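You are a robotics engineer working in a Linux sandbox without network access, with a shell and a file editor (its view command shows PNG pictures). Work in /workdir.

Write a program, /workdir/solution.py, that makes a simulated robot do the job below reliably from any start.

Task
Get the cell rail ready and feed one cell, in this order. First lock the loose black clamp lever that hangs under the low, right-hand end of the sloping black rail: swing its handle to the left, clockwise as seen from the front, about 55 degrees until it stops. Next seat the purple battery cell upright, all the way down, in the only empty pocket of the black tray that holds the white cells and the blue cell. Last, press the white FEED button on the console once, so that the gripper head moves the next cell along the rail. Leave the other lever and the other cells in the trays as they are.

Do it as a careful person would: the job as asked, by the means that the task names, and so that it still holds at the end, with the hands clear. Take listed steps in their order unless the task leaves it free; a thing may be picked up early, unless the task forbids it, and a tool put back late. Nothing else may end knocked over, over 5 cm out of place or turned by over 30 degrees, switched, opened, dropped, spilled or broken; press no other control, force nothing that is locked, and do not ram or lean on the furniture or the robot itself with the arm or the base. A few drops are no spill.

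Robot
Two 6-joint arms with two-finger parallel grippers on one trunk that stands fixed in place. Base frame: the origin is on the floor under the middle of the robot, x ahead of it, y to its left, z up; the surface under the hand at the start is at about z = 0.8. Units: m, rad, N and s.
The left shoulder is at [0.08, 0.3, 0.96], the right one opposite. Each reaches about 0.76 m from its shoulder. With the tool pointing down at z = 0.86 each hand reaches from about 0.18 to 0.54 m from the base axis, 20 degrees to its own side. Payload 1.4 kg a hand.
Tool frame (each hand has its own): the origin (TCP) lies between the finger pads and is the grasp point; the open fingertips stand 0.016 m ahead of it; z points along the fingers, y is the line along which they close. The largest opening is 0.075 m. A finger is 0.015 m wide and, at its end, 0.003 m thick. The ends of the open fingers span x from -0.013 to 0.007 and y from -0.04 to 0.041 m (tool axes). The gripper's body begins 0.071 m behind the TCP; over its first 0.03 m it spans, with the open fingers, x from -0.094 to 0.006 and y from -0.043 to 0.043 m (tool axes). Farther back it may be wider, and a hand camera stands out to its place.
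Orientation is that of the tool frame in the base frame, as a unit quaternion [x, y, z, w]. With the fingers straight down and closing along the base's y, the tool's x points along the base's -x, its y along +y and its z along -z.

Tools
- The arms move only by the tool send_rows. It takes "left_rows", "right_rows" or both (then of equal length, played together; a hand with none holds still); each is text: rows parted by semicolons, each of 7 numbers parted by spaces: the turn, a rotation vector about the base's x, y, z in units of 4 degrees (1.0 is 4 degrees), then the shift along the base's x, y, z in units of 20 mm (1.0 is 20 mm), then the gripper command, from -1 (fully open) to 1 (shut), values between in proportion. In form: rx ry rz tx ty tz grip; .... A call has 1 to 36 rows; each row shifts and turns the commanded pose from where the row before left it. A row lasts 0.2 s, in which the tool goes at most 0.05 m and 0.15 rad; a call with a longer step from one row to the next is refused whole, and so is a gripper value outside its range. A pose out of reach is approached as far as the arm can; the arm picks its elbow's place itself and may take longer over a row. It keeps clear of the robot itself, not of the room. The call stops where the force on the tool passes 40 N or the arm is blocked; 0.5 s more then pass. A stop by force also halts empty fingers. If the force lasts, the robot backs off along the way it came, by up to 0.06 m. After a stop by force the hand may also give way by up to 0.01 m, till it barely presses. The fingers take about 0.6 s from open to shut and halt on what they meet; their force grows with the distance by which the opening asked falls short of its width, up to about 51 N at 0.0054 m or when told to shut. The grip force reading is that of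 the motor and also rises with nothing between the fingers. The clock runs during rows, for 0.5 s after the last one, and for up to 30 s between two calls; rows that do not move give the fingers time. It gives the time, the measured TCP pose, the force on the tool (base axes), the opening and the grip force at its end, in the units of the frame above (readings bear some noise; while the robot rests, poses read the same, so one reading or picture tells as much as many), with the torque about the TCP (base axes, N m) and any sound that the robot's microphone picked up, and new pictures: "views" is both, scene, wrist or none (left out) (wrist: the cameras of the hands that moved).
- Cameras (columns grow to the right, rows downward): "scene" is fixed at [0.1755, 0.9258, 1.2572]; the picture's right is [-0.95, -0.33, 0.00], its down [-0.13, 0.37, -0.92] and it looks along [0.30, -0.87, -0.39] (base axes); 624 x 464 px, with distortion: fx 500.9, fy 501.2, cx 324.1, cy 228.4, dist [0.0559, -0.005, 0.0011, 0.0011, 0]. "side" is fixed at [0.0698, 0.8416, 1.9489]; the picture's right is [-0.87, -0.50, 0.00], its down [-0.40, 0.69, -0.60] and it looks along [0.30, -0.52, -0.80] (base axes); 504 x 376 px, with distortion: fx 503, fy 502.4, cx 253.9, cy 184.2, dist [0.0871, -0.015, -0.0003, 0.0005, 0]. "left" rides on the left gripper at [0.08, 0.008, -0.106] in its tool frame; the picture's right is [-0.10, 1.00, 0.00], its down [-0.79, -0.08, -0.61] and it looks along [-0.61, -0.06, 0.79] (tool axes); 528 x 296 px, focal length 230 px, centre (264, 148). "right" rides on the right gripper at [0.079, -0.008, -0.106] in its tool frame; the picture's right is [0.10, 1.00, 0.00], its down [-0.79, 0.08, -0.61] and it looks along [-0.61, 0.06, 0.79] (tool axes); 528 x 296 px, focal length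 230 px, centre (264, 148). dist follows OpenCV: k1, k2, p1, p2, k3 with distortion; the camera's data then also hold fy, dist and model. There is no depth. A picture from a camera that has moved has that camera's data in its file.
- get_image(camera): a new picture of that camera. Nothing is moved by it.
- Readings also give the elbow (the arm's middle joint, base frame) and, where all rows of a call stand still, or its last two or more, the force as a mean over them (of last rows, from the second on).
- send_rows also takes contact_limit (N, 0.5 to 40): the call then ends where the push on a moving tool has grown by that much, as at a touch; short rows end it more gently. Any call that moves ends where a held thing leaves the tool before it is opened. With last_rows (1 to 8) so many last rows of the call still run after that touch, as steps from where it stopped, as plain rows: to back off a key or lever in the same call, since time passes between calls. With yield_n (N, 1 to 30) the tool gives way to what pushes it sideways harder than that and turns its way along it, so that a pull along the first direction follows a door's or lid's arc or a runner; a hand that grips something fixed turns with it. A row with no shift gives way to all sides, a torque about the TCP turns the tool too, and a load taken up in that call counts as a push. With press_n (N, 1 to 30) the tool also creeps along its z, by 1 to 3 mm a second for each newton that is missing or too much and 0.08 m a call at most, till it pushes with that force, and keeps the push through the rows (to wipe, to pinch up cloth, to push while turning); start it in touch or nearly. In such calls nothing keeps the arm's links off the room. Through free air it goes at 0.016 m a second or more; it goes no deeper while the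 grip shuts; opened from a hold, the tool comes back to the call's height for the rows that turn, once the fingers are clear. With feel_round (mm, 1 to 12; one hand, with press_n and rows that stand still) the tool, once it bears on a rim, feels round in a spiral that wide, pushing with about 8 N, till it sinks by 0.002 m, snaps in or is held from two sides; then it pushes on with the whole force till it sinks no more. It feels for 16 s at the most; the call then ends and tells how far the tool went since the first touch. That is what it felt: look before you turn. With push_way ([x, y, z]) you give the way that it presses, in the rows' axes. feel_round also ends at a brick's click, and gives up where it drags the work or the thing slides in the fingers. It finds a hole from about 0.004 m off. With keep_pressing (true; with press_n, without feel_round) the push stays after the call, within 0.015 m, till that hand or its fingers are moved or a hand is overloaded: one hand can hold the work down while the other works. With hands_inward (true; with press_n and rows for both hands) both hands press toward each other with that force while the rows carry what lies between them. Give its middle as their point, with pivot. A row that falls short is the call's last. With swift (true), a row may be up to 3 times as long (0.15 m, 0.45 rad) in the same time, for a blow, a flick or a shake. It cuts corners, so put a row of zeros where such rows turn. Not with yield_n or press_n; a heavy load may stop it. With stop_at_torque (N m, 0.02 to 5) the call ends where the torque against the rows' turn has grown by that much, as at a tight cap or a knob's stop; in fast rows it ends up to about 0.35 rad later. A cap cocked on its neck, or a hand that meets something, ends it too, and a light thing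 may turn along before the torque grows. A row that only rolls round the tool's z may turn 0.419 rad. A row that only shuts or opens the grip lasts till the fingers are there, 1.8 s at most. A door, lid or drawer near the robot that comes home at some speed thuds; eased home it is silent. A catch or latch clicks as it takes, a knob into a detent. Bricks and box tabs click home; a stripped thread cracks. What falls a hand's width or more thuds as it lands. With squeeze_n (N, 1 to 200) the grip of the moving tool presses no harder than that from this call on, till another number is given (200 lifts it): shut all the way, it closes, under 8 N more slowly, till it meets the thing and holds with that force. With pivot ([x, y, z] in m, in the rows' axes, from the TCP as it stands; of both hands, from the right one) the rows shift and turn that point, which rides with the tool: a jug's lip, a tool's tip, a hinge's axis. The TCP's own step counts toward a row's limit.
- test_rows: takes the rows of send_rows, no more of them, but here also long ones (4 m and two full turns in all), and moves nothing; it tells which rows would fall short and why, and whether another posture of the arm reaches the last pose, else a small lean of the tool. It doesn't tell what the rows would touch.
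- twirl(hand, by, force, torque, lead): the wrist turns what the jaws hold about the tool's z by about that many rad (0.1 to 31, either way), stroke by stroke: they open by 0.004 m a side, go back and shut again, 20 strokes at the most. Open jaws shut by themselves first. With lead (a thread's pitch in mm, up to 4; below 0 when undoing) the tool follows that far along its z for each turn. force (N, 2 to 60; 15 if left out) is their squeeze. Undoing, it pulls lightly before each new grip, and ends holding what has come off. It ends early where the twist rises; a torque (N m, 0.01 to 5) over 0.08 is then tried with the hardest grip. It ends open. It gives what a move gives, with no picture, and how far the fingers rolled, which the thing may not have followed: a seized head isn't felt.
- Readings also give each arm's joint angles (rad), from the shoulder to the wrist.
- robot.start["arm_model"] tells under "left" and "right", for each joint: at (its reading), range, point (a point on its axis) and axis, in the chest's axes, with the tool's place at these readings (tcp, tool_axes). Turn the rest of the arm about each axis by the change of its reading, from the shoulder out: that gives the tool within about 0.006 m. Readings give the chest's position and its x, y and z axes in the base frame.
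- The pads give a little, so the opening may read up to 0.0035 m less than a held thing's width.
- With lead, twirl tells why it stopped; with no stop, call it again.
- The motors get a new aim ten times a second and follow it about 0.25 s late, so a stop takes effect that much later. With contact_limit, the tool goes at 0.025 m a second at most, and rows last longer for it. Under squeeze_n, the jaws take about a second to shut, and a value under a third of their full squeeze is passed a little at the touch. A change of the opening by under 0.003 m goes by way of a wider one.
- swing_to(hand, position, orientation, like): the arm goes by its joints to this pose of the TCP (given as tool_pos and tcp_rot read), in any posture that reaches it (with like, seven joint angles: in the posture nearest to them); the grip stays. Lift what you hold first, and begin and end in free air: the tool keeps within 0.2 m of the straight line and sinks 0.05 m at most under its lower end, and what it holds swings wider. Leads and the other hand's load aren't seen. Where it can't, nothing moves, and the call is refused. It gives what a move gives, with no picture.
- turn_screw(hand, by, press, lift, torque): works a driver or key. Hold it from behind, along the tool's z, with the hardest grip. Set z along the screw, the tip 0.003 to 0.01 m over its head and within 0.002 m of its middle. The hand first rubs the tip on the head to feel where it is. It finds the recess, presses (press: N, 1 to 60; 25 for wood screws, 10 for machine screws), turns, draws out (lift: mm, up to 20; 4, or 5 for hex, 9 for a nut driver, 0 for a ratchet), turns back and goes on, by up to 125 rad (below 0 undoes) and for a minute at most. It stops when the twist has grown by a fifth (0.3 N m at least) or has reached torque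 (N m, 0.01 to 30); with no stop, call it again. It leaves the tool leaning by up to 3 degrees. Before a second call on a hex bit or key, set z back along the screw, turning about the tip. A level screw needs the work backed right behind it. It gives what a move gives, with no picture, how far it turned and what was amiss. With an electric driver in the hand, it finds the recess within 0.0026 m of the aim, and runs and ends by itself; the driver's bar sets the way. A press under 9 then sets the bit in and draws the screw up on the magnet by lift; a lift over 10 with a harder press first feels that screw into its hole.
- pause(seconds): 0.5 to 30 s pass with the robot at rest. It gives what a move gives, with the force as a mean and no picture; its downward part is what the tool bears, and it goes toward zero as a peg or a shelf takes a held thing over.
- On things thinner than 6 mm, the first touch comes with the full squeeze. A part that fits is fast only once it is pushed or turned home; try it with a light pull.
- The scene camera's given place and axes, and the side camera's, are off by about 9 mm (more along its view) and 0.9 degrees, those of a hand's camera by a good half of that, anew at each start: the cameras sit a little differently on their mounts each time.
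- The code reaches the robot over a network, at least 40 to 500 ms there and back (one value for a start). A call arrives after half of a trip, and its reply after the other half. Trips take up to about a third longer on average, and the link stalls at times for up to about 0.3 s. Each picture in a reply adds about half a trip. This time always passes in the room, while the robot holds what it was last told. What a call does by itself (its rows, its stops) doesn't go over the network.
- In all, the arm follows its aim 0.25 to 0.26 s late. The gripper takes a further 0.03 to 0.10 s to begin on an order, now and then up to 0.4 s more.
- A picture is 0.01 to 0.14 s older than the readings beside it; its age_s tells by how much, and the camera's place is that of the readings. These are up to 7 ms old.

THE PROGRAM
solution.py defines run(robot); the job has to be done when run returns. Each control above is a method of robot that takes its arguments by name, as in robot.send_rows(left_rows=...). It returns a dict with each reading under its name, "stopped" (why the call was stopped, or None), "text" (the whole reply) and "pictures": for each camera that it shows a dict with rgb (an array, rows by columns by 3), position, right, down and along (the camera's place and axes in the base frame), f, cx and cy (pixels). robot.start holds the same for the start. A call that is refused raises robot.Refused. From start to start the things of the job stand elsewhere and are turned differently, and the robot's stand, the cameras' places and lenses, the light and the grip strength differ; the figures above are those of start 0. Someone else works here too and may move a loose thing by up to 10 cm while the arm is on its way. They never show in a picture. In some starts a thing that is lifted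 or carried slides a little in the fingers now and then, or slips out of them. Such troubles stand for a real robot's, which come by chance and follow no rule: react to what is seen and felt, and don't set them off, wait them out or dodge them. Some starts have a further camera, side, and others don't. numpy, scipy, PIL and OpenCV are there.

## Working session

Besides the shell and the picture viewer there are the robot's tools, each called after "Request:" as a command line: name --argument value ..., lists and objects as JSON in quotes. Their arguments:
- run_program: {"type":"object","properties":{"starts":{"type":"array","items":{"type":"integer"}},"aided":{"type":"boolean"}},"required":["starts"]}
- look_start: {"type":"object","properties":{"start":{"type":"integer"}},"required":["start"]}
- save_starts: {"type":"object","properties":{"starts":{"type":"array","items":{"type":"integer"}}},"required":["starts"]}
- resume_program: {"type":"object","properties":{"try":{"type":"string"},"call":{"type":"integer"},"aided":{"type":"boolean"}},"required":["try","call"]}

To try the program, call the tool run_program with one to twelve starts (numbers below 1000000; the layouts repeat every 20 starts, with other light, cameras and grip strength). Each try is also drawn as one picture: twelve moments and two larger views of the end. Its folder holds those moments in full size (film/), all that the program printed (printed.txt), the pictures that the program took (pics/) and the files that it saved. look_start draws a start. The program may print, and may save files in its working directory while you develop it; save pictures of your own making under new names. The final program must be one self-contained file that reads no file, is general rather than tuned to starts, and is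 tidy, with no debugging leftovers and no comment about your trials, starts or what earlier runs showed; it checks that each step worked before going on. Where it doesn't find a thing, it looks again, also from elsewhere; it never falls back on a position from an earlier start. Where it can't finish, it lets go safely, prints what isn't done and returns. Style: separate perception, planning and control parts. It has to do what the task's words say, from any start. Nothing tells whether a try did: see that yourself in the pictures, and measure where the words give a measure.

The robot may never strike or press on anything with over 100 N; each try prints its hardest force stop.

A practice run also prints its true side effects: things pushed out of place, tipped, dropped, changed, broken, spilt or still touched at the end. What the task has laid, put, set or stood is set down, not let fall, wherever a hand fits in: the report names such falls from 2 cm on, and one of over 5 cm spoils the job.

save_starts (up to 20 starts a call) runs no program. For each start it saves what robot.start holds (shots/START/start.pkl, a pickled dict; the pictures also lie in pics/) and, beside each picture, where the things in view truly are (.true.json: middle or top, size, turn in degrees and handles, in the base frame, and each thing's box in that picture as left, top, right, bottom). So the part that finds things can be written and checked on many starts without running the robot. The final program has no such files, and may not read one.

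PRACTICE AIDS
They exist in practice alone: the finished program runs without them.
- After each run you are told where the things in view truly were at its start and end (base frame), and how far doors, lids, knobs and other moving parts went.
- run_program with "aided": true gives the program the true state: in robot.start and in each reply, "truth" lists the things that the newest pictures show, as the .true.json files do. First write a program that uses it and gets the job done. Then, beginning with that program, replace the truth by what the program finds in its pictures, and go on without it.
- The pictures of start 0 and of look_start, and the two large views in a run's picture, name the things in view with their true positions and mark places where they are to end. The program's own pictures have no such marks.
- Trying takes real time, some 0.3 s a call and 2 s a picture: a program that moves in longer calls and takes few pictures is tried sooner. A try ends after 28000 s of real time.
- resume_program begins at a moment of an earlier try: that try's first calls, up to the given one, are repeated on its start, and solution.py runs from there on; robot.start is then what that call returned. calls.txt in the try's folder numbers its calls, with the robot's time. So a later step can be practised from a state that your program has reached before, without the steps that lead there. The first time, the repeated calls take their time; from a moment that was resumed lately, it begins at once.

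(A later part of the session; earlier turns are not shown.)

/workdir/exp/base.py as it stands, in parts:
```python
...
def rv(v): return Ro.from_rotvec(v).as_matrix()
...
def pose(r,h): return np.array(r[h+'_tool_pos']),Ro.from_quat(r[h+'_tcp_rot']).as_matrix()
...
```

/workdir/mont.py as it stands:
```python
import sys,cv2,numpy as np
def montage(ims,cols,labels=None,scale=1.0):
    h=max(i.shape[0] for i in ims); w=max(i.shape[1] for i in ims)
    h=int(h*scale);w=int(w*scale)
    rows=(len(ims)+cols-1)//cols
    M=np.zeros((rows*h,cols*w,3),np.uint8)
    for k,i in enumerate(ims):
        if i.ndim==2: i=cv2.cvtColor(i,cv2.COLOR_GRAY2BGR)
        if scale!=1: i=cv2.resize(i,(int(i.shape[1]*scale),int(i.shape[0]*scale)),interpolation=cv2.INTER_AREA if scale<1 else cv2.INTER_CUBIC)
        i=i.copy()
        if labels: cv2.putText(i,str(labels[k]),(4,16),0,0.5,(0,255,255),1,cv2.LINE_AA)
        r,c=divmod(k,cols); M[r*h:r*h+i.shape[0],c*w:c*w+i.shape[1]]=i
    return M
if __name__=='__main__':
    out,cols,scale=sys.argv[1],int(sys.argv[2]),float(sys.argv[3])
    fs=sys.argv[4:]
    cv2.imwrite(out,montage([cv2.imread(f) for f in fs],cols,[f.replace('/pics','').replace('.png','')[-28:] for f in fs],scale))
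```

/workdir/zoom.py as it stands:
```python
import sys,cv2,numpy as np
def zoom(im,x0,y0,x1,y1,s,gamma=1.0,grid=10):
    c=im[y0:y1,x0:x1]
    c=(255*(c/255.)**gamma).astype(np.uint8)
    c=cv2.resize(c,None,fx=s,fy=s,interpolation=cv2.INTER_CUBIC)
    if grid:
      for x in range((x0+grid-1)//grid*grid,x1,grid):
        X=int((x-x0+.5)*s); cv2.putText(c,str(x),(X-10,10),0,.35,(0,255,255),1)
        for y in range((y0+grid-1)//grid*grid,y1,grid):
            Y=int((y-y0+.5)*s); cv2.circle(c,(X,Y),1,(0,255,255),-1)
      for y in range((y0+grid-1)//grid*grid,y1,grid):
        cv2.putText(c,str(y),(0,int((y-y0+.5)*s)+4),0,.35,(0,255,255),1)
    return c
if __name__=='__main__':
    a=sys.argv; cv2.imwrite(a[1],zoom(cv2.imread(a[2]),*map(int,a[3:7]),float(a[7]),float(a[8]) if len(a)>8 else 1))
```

View /workdir/v/a.png

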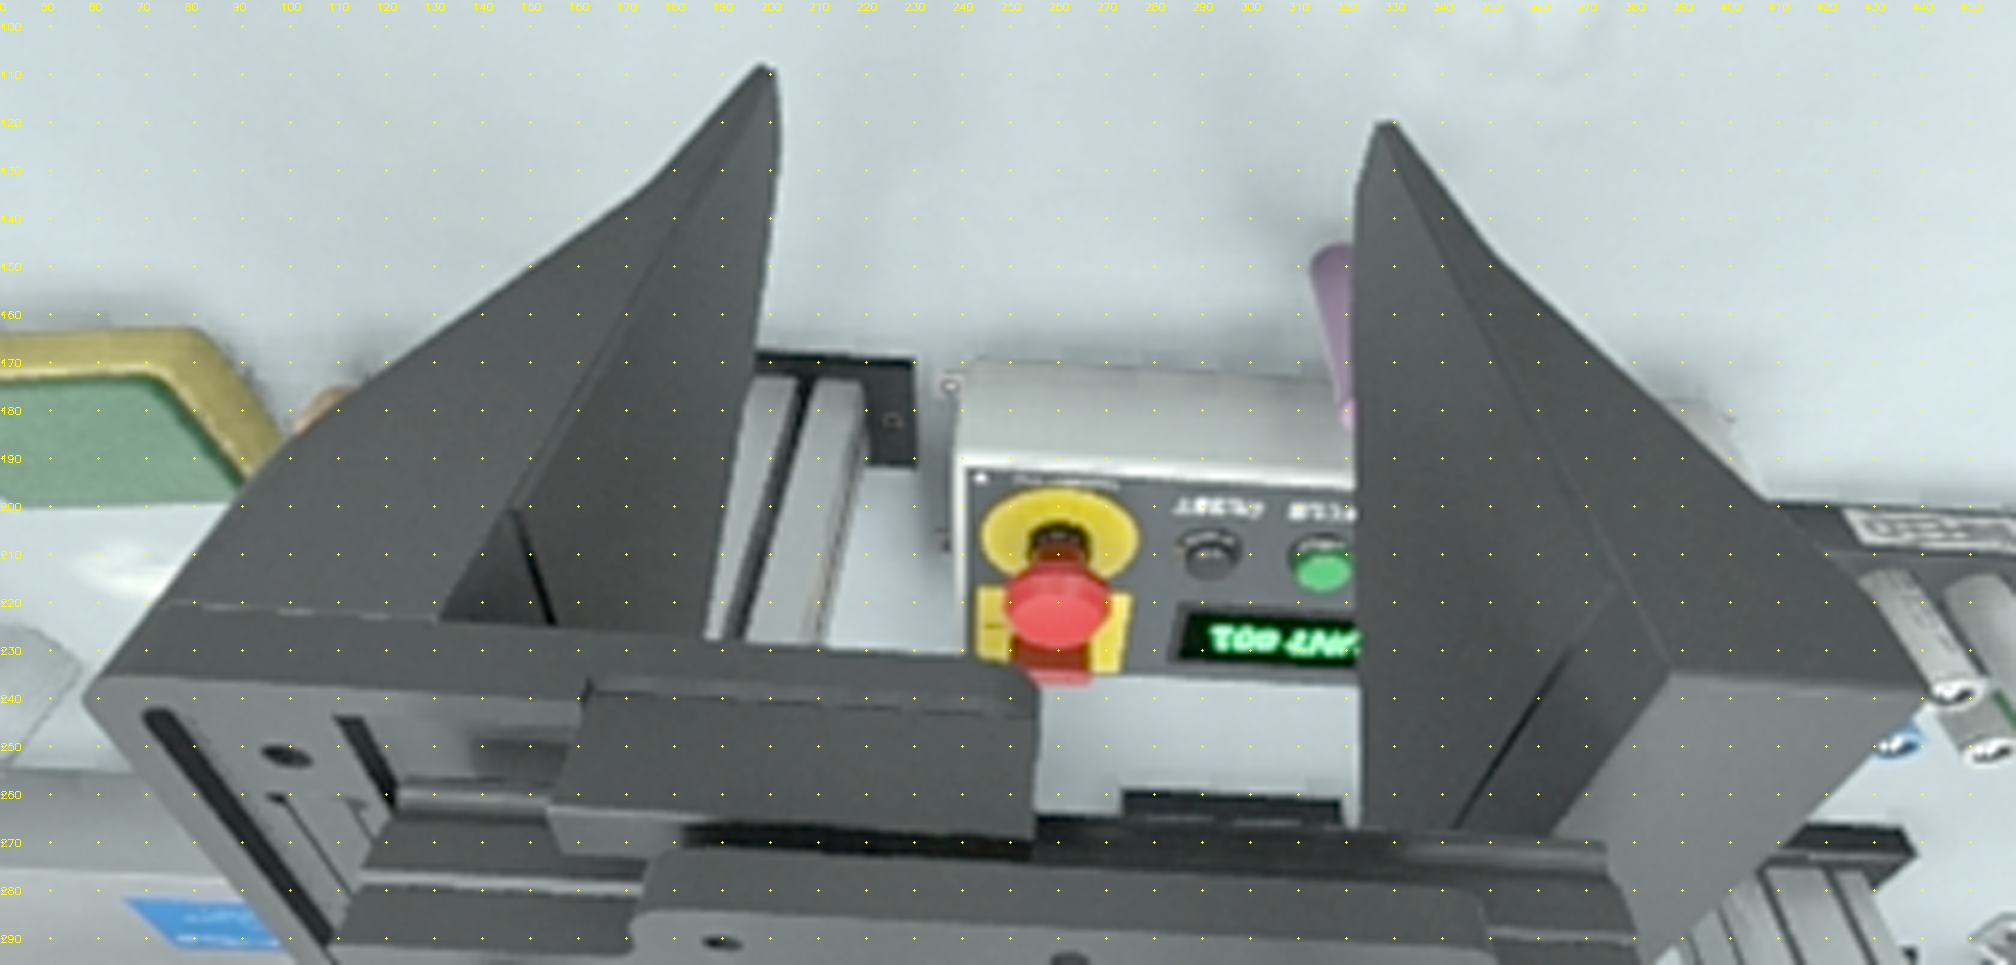

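View /workdir/v/b.png

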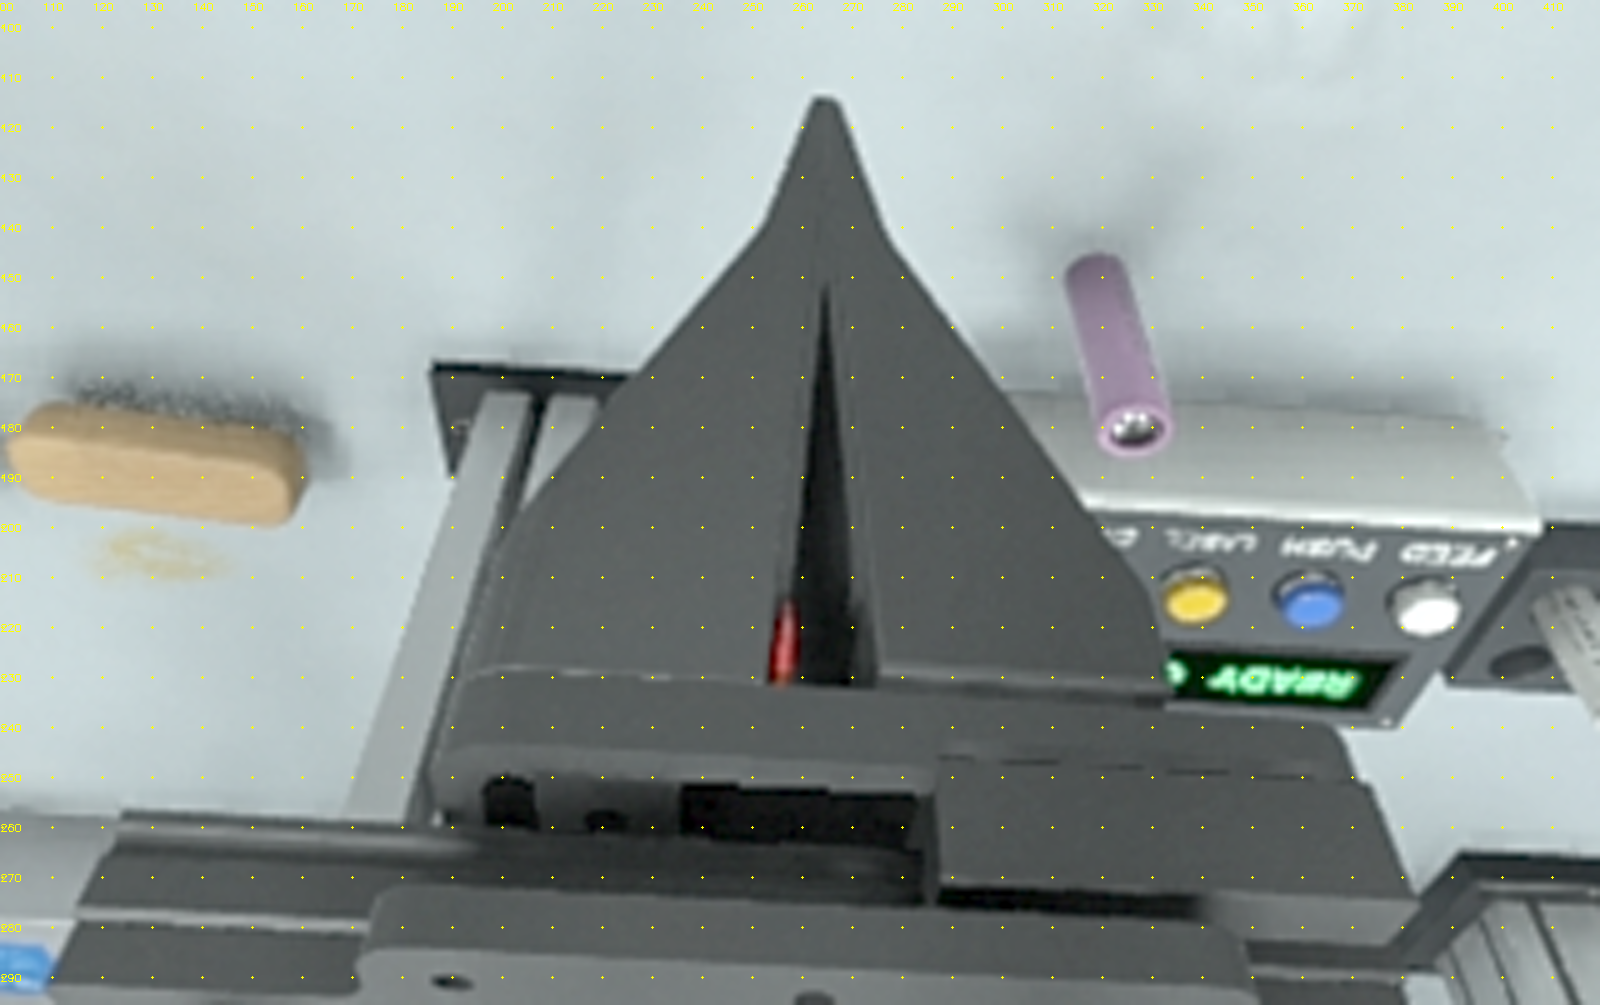

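View /workdir/v/c.png

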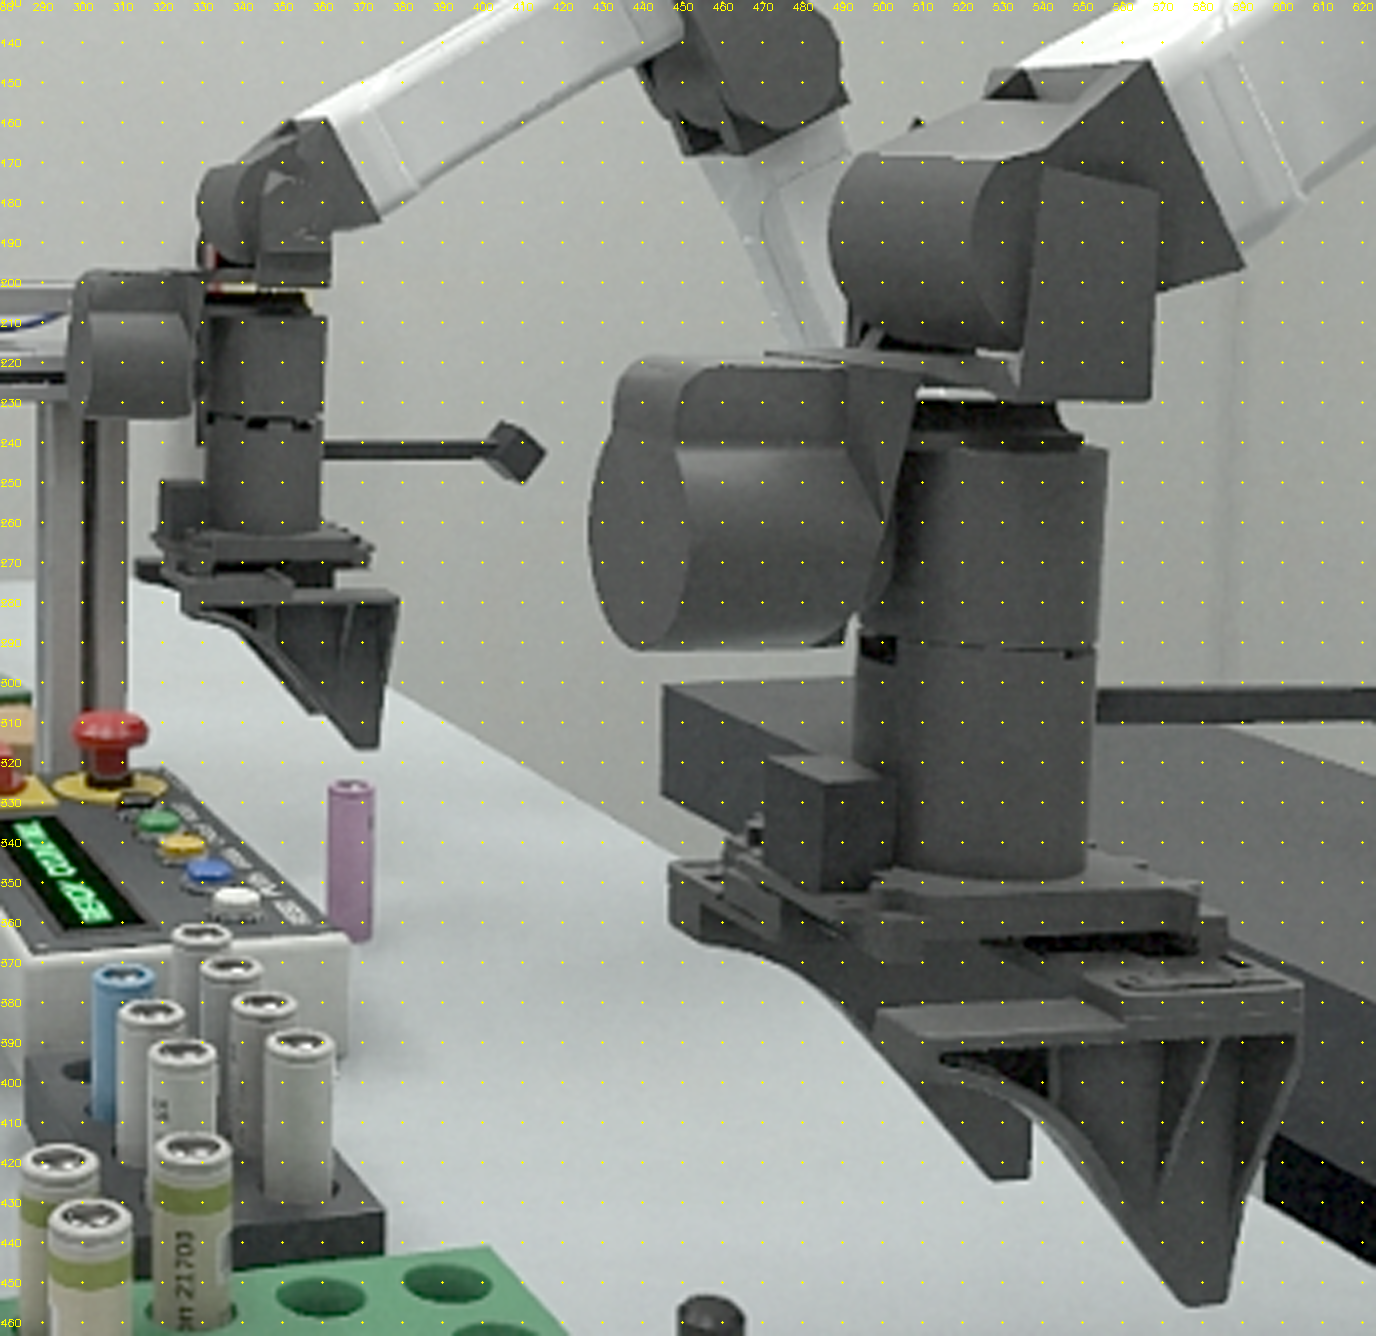

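```bash
cd /workdir; cat > exp/vis.py <<'E'
import cv2
from base import *
from scipy.optimize import least_squares
F,CX,CY=229.8,263.5,147.5
def T(R,p):
    M=np.eye(4);M[:3,:3]=R;M[:3,3]=p;return M
def camT(pic):
    R=Ro.from_matrix(np.array([pic['right'],pic['down'],pic['along']]).T).as_matrix()
    return T(R,pic['position'])
def toolT(r,h):
    p,R=pose(r,h);return T(R,p)
def ex(x): return T(rv(x[3:6]),x[:3])
inv=np.linalg.inv
def proj(C,P):
    Q=(np.asarray(P)-C[:3,3])@C[:3,:3]
    return Q[...,:2]/Q[...,2:]*F+[CX,CY]
def nominal(h):
    s=1 if h=='left' else -1
    r=np.array([-.0975*s,.9952,0]);a=np.array([-.609,-.0597*s,.7909]);d=np.cross(a,r)
    return T(Ro.from_matrix(np.array([r,d,a]).T).as_matrix(),[.0794,.0077*s,-.106])
def gray(rgb): return rgb.astype(np.float32).mean(2)
def search(img,p,n,reach,minc=4,tang=(-1,0,1),bias=0.0):
    s=np.arange(-reach-1,reach+1.01,.5)
    t=n[:,::-1]*[1,-1]
    prof=0
    for k in tang:
        q=(p[:,None]+k*t[:,None]+s[None,:,None]*n[:,None]).astype(np.float32)
        prof=prof+cv2.remap(img,q[...,0],q[...,1],cv2.INTER_CUBIC,borderMode=cv2.BORDER_REPLICATE)/len(tang)
    d=prof[:,2:]-prof[:,:-2]; ss=s[1:-1]
    i=np.argmax(d[:,1:-1]*(1-bias*(ss[1:-1]/reach)**2),1)+1; j=np.arange(len(p))
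    a,b,c=d[j,i-1],d[j,i],d[j,i+1]
    off=ss[i]+.5*np.clip(.5*(a-c)/np.minimum(a-2*b+c,-1e-6),-1,1)
    ok=(b>minc)&(b>=a)&(b>=c)
    q=p+off[:,None]*n
    ok&=(q[:,0]>2)&(q[:,0]<img.shape[1]-3)&(q[:,1]>2)&(q[:,1]<img.shape[0]-3)
    return q,ok,b
def draw(rgb,sets,s=2,gamma=.7):
    im=cv2.resize((255*(rgb[...,::-1]/255.)**gamma).astype(np.uint8),None,fx=s,fy=s,interpolation=cv2.INTER_CUBIC)
    for pts,col in sets:
        for p in pts:
            if np.all(np.abs(p)<3000): cv2.circle(im,tuple(int(round(16*((v+.5)*s-.5))) for v in p),14,col,-1,cv2.LINE_AA,4)
    return im
E
cat > exp/fing.py <<'E'
from vis import *
import sys; sys.path.insert(0,'.')
from mont import montage
data=[]
for s in range(40):
    d=pickle.load(open(f'shots/{s}/start.pkl','rb'))
    for h in('left','right'): data.append([s,h,[(d['pictures'][h]['rgb'],d[h+'_width'])]])
for s,h in((2,'right'),(0,'left')):
    L=pickle.load(open(f'runs/004_start{s}/log.pkl','rb'))
    for e in data:
        if e[:2]==[s,h]: e[2]+=[(L[i]['pictures'][h]['rgb'],L[i][h+'_width']) for i in (4,5,6,7)]
V=np.array([[.005,0,.016],[.005,.0017,.016],[.008,.007,-.012],[.009,.02,-.042],[-.005,0,.016],[-.035,0,-.028]])
# manual init
M=nominal('right')
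obs=[(0,-1,.0751,201,109),(1,-1,.0751,198,108),(2,-1,.0751,174,134),(4,-1,.0751,202,123),(0,1,.0751,326.5,120),(1,1,.0751,330,120),(2,1,.0751,351,148),(4,1,.0751,322,135),(1,-1,0,262,114),(1,1,0,267,114.5),(2,-1,0,252,141),(2,1,0,278,144),(3,-1,.0751,110,180),(3,-1,0,211,189),(3,1,.0751,410,201),(3,1,0,317,197),(5,-1,.0751,189,210),(5,1,.0751,322.5,222)]
def P3(V,sg,w): return np.c_[V[:,0],sg*(w/2+V[:,1]),V[:,2]]
def res(x):
    W=V+x[6:].reshape(-1,3); C=M@ex(x[:6])
    return np.r_[np.concatenate([proj(C,P3(W,sg,w)[i])-[u,v] for i,sg,w,u,v in obs]),x[:3]/.004,x[3:6]/.006,x[6:9]/.0005,x[9:]/.01,W[[0,4,5],1]/.0001]
x=least_squares(res,np.zeros(24)).x; V=V+x[6:].reshape(-1,3); print(x[:6],V)
EDG=[(0,1,[.5]),(1,2,np.linspace(.12,.85,9)),(2,3,np.linspace(.1,.9,9)),(4,0,[.3,.5,.7]),(5,4,np.linspace(.1,.9,10))]
def samples(V,w):
    P=[];D=[]
    for sg in(-1,1):
        Q=P3(V,sg,w)
        for a,b,ts in EDG:
            for t in ts: P.append(Q[a]+t*(Q[b]-Q[a]));D.append((Q[b]-Q[a])*sg)
    return np.array(P),np.array(D)
def pn(C,P,D):
    p=proj(C,P);t=proj(C,P+1e-3*D)-p;t/=np.linalg.norm(t,axis=1)[:,None]
    return p,np.c_[t[:,1],-t[:,0]]
X=[]
for s,h,ims in data:
    M=nominal(h);rgb,w=ims[0];g=np.log(cv2.GaussianBlur(gray(rgb),(0,0),1.5)+10);P,D=samples(V,w)
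    best=(-9,0)
    _,n=pn(M,P,D)
    G=np.stack(np.meshgrid(np.arange(-.012,.0121,.0015),np.arange(-.012,.0121,.0015),np.arange(-.018,.0181,.003)),-1).reshape(-1,3)
    Q=((P-M[:3,3])@M[:3,:3])[None]-G[:,None]; p=Q[...,:2]/Q[...,2:]*F+[CX,CY]
    sm=lambda q:cv2.remap(g,q[...,0].astype(np.float32),q[...,1].astype(np.float32),1)
    sc=np.minimum(sm(p+2*n)-sm(p-2*n),.7).mean(1)
    X.append(np.r_[G[sc.argmax()],0,0,0])
X=np.array(X)
for it,reach in enumerate((4,3,2,2,2,2)):
    rows=[];H=np.zeros((18,18));b=np.zeros(18);keep=[];R=[]
    for k,(s,h,ims) in enumerate(data):
        M=nominal(h);O=[]
        for rgb,w in ims:
            p,n=pn(M@ex(X[k]),*samples(V,w));q,ok,_=search(gray(rgb),p,n,reach,8,tang=(-.5,.5));O.append((q,n,ok,w))
        def f(y): return np.concatenate([((proj(M@ex(X[k]+y[:6]),samples(V+y[6:].reshape(-1,3),w)[0])-q)*n).sum(1)[ok] for q,n,ok,w in O])
        r=f(np.zeros(24));J=np.array([(f(e*1e-6)-r)/1e-6 for e in np.eye(24)]).T
        wt=1/(1+(r/(.25*reach))**2)/.3**2;R.append(np.median(np.abs(r)))
        A=J.T@(J*wt[:,None]);g=J.T@(wt*r);pr=1/np.array([.003,.003,.005,.006,.006,.006])**2
        A[:6,:6]+=np.diag(pr);g[:6]+=pr*X[k]
        Ai=inv(A[:6,:6]);H+=A[6:,6:]-A[6:,:6]@Ai@A[:6,6:];b+=g[6:]-A[6:,:6]@Ai@g[:6];keep.append((Ai,A[:6,6:],g[:6]))
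    dv=-np.linalg.solve(H+np.eye(18)/.0003**2,b);V=V+dv.reshape(-1,3)
    for k,(Ai,B,g) in enumerate(keep): X[k]-=Ai@(g+B@dv)
    print(it,np.mean(R),np.max(R))
print(V*1e3);print(X.mean(0),X.std(0),np.abs(X).max(0))
pickle.dump((V,X),open('exp/fing.pkl','wb'))
ims=[]
for k in (0,5,11,27,35,60):
    s,h,I=data[k];ims.append(draw(I[0][0],[(pn(nominal(h)@ex(X[k]),*samples(V,I[0][1]))[0],(0,0,255))]))
cv2.imwrite('v/a.png',montage(ims,2))
E
PYTHONPATH=exp python3 exp/fing.py
```

```text
Traceback (most recent call last):
  File "/workdir/exp/fing.py", line 1, in <module>
    from vis import *
  File "/workdir/exp/vis.py", line 1, in <module>
    import cv2
ModuleNotFoundError: No module named 'cv2'
```

View /workdir/v/a.png

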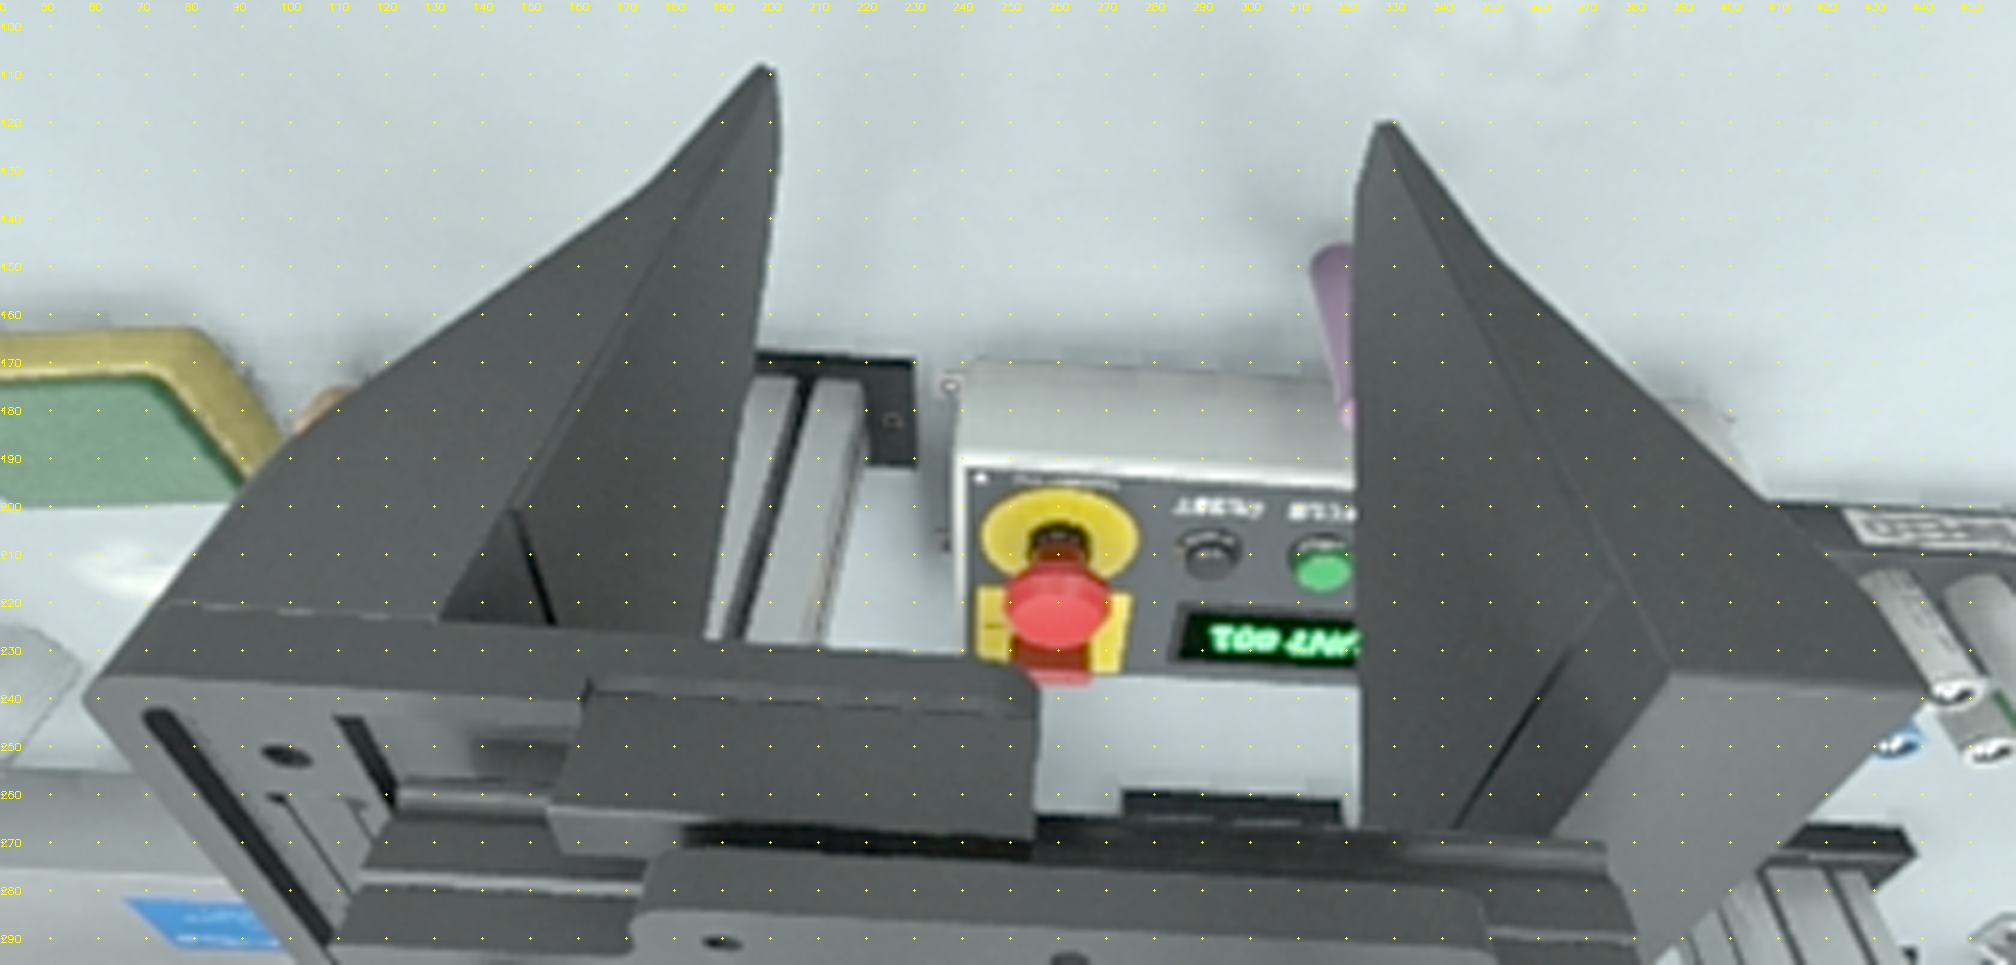

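```bash
cd /workdir; python3 exp/fing.py
```

```text
[ 0.      0.0039  0.0047 -0.0011 -0.0016 -0.0052] [[ 0.0051  0.      0.016 ]
 [ 0.0063  0.0015  0.0145]
 [ 0.0062  0.0065 -0.0129]
 [ 0.006   0.0205 -0.0452]
 [-0.0048  0.      0.0154]
 [-0.0356  0.     -0.0265]]
0 0.8258840914091714 1.5621304549276782
1 0.09661969142034799 0.23729468882085203
2 0.07599055836908605 0.16843529045581446
3 0.07321251786779645 0.16715207695960496
4 0.07258884296752488 0.1471482366323255
5 0.07332454302813865 0.16186353564261488
[[  5.9235   0.3595  15.5886]
 [  6.4337   2.7407  14.7578]
 [  6.7524   7.3472 -12.2156]
 [  7.2149  20.6457 -45.1211]
 [ -5.8964  -0.1966  13.7606]
 [-38.7263   1.2709 -24.0644]]
[ 0.0001 -0.0001 -0.0011 -0.      0.0003  0.0002] [0.0025 0.0029 0.0058 0.0051 0.0041 0.0054] [0.0081 0.0068 0.0155 0.0117 0.0104 0.0137]
```

View /workdir/v/a.png

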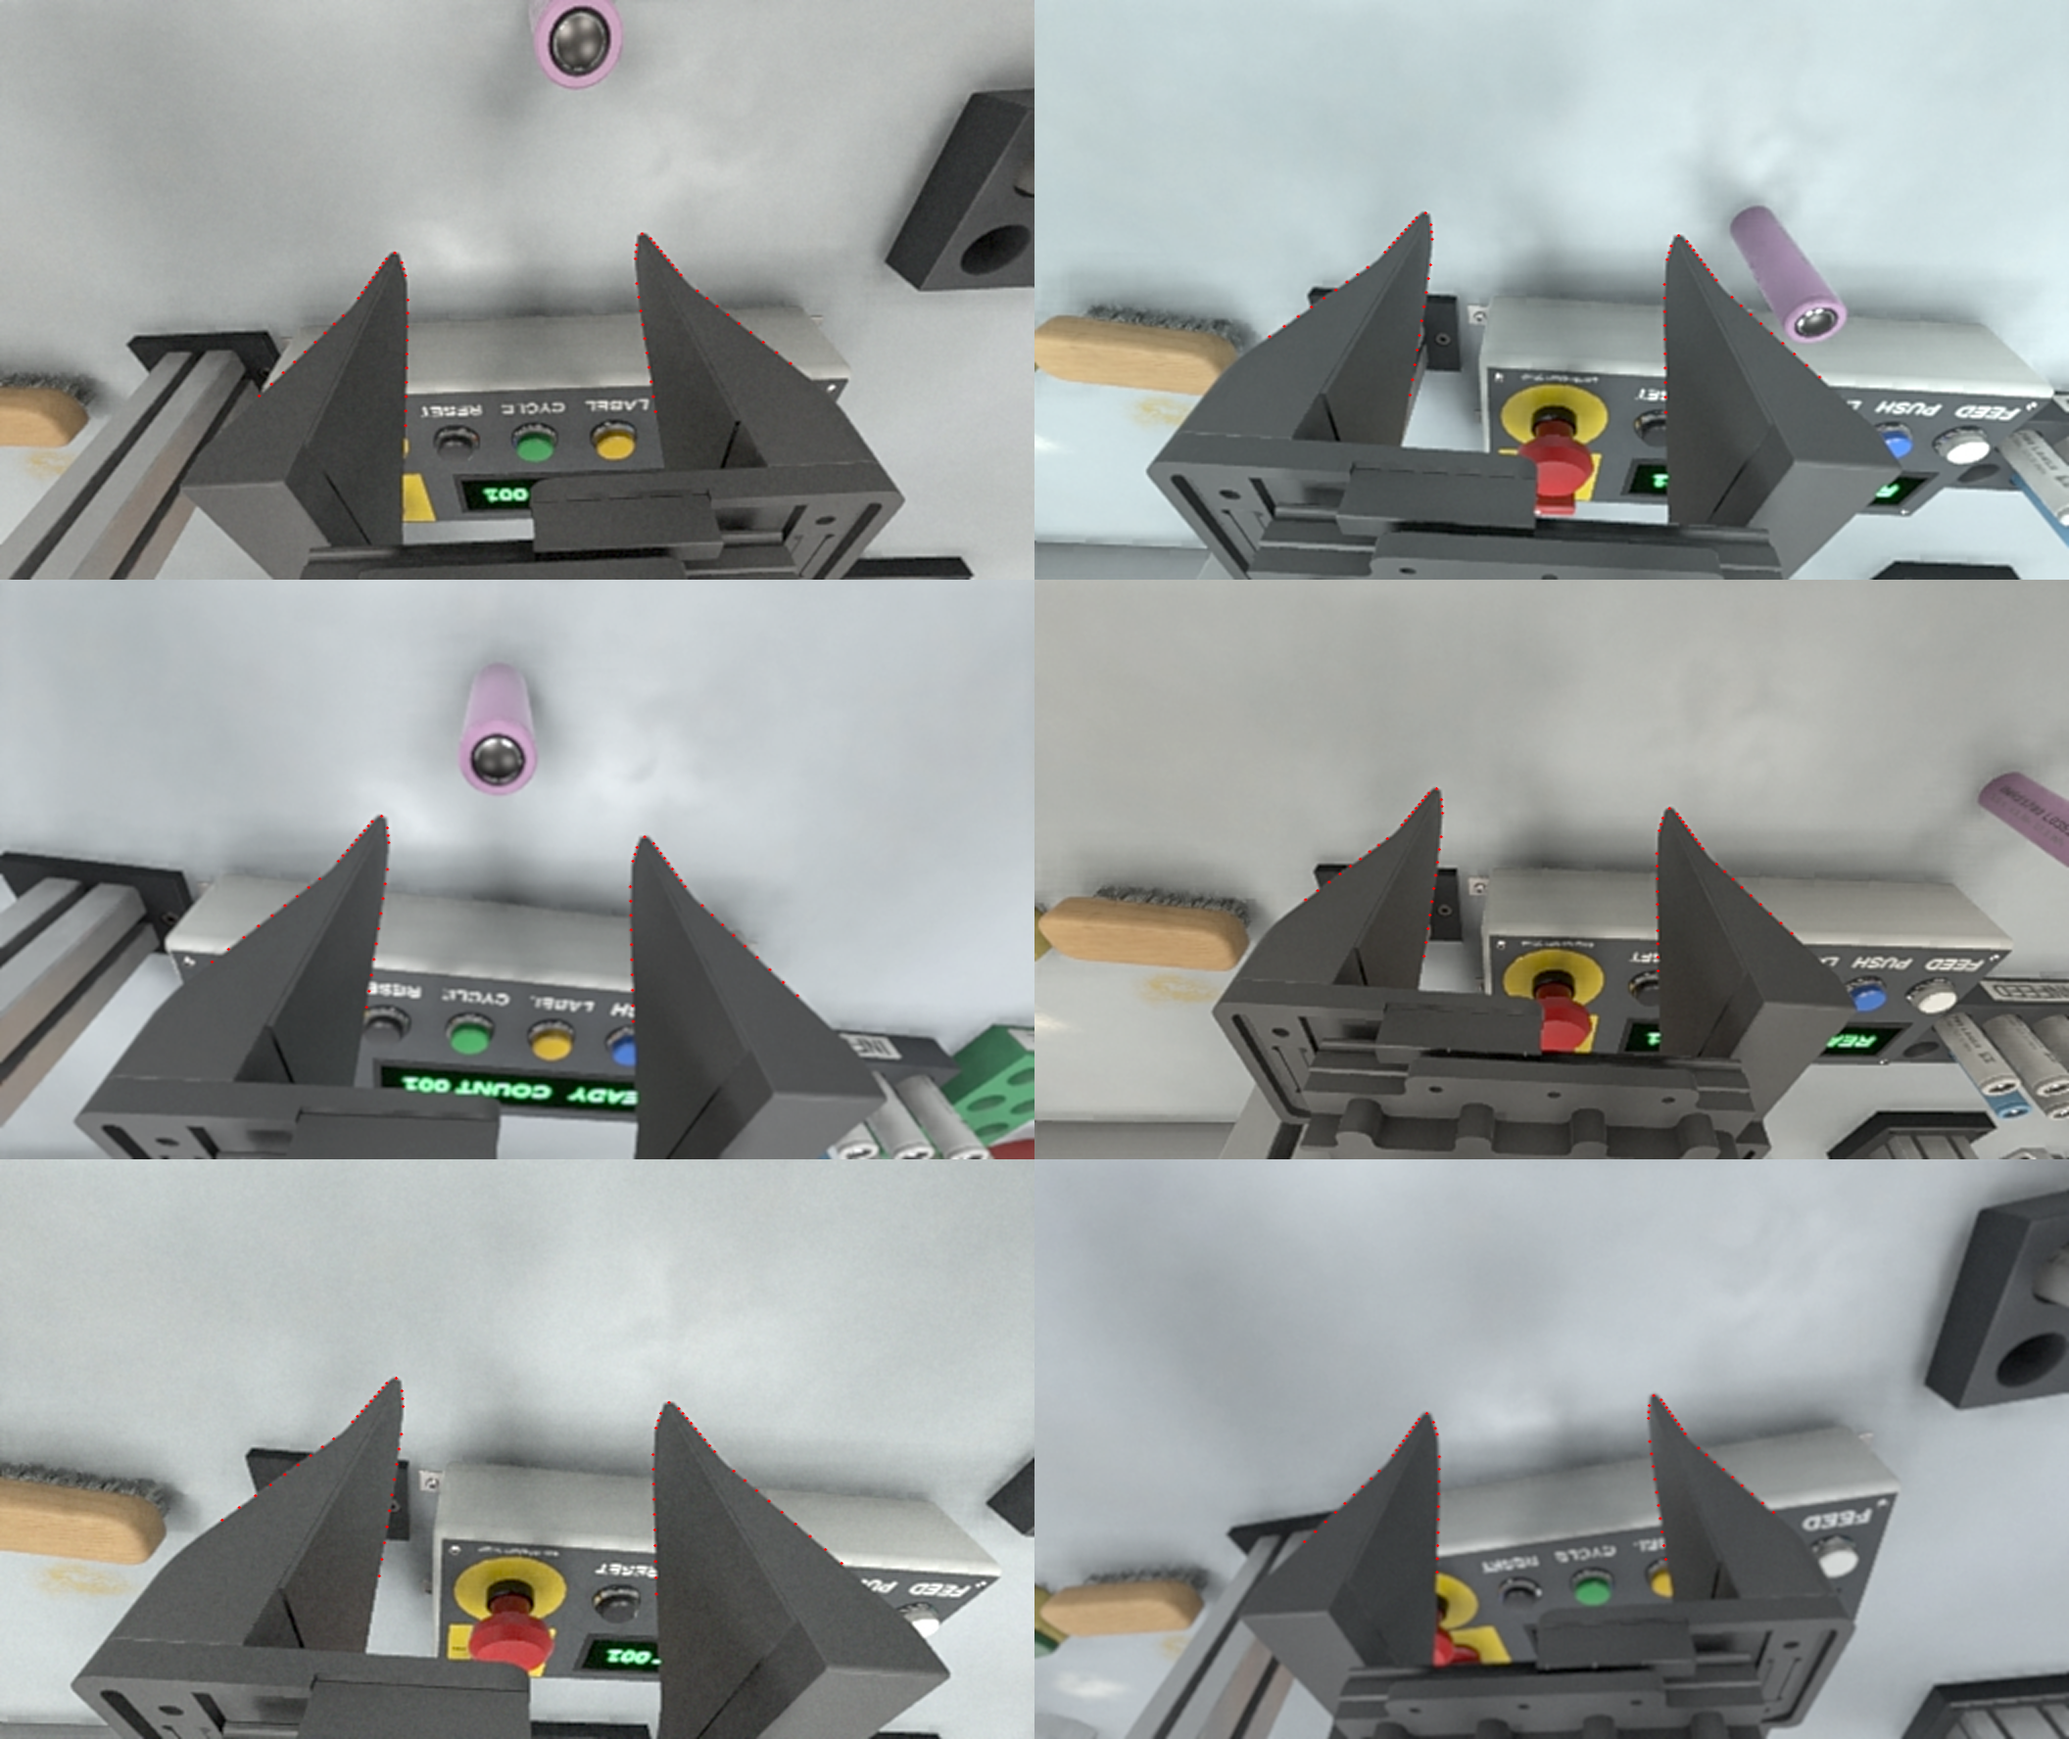

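```bash
cd /workdir; cat >> exp/fing.py <<'E'
ims=[]
for k,(s,h,I) in enumerate(data):
    if len(I)>1:
        L=pickle.load(open(f'runs/004_start{s}/log.pkl','rb'))
        for rgb,w in I+[(L[8]['pictures'][h]['rgb'],0)]:
            p,n=pn(nominal(h)@ex(X[k]),*samples(V,w));q,ok,_=search(gray(rgb),p,n,3,8)
            r=((q-p)*n).sum(1); print(s,w,r[[0,3,6,12,20,24,28]].round(2),r[32:][[0,3,6,12,20,24,28]].round(2))
            if w in(0,I[0][1]): ims.append(draw(rgb,[(p,(0,0,255))],6)[600:1100,1000:2200])
cv2.imwrite('v/a.png',montage(ims[:3],1))
E
python3 exp/fing.py | tail -12
```

```text
0 0.0752 [-0.08  0.04  0.03 -0.04 -0.03  0.12  0.16] [ 0.    0.02  0.03 -0.09  0.02  0.03  0.23]
0 0.0752 [-0.1   0.04 -0.05 -0.12  0.01 -0.14  0.1 ] [ 0.03 -0.01  0.   -0.16  0.07  0.02  0.17]
0 0.056 [-0.2   0.07  0.09 -0.01 -0.07 -0.36  0.21] [-0.02  0.1   0.01  0.04  0.04 -0.25  0.32]
0 0.038 [-0.23  0.01  0.04 -0.02 -0.04 -0.06  0.19] [-0.06  0.03  0.09 -0.09 -0.22 -0.34  0.07]
0 0.0192 [-0.06 -0.22 -0.04 -0.21  0.07 -0.15  0.42] [-0.11  0.87 -0.06 -0.18  3.5  -0.08  0.51]
0 0 [-0.36 -1.67 -1.74 -1.76 -0.73  0.07 -1.7 ] [-0.05 -1.76 -1.83 -1.98 -2.54  0.83  1.39]
2 0.0751 [ 0.03 -0.01 -0.01  0.02  0.15  1.53 -2.09] [ 0.11  0.    0.05  0.06 -0.08  0.08  0.49]
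2 0.0751 [-0.03 -0.1  -0.05 -0.03  0.14 -0.12  0.15] [ 0.14 -0.02 -0.   -0.08 -0.04 -0.09  0.54]
2 0.056 [ 0.   -0.01 -0.02 -0.07 -0.   -0.2   0.18] [-0.05  0.09  0.01  0.   -0.04 -0.22  0.39]
2 0.038 [ 0.07  0.04  0.07 -0.06 -0.26 -1.47  0.3 ] [-0.02 -0.03 -0.01  0.   -0.07 -0.28  0.22]
2 0.0191 [ 0.06  0.01 -0.07 -0.08 -0.15 -0.08  0.27] [ 0.02 -0.06  0.05 -0.09 -0.01 -0.09  0.11]
2 0 [ 0.27 -1.74 -1.95 -1.88 -2.75  1.    1.23] [-0.24 -1.7  -1.88 -1.94 -2.   -0.17 -2.18]
```

View /workdir/v/a.png

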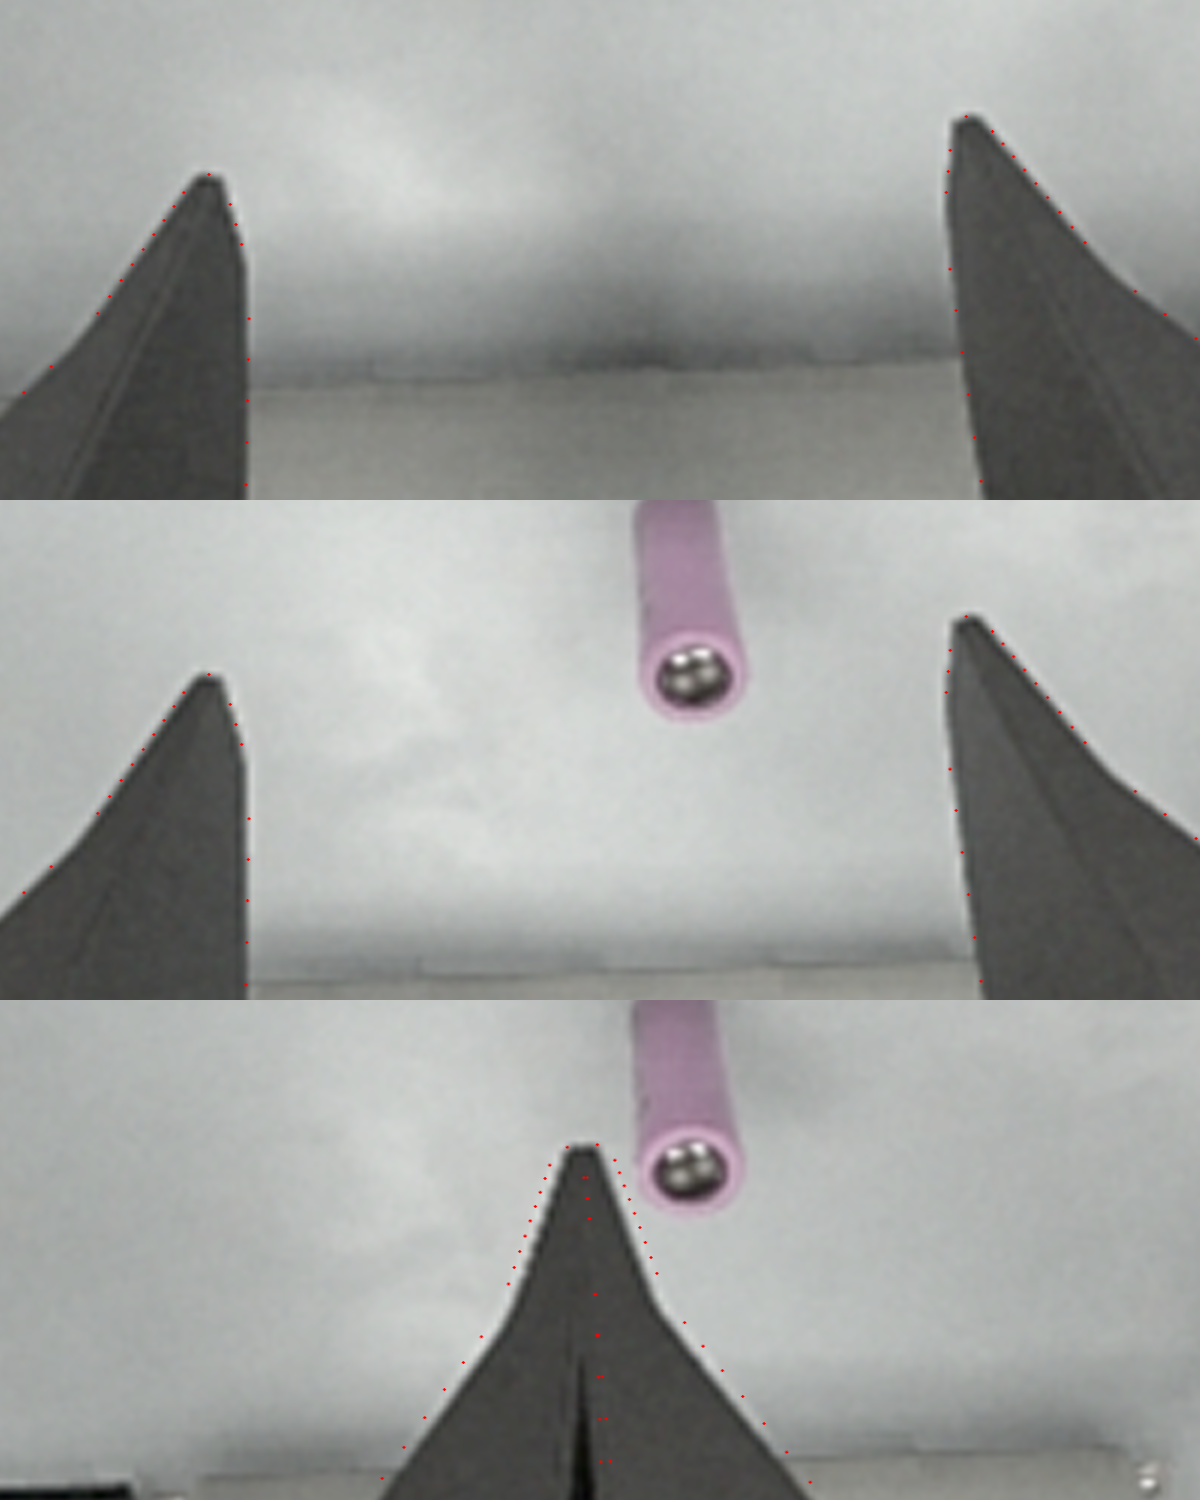

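```bash
cd /workdir; python3 zoom.py v/a.png runs/004_start0/pics/012_left.png 100 20 440 200 6 .7;  python3 zoom.py v/b.png runs/004_start2/pics/012_right.png 170 10 528 200 5.6 .7
```

```text
(no output)
```

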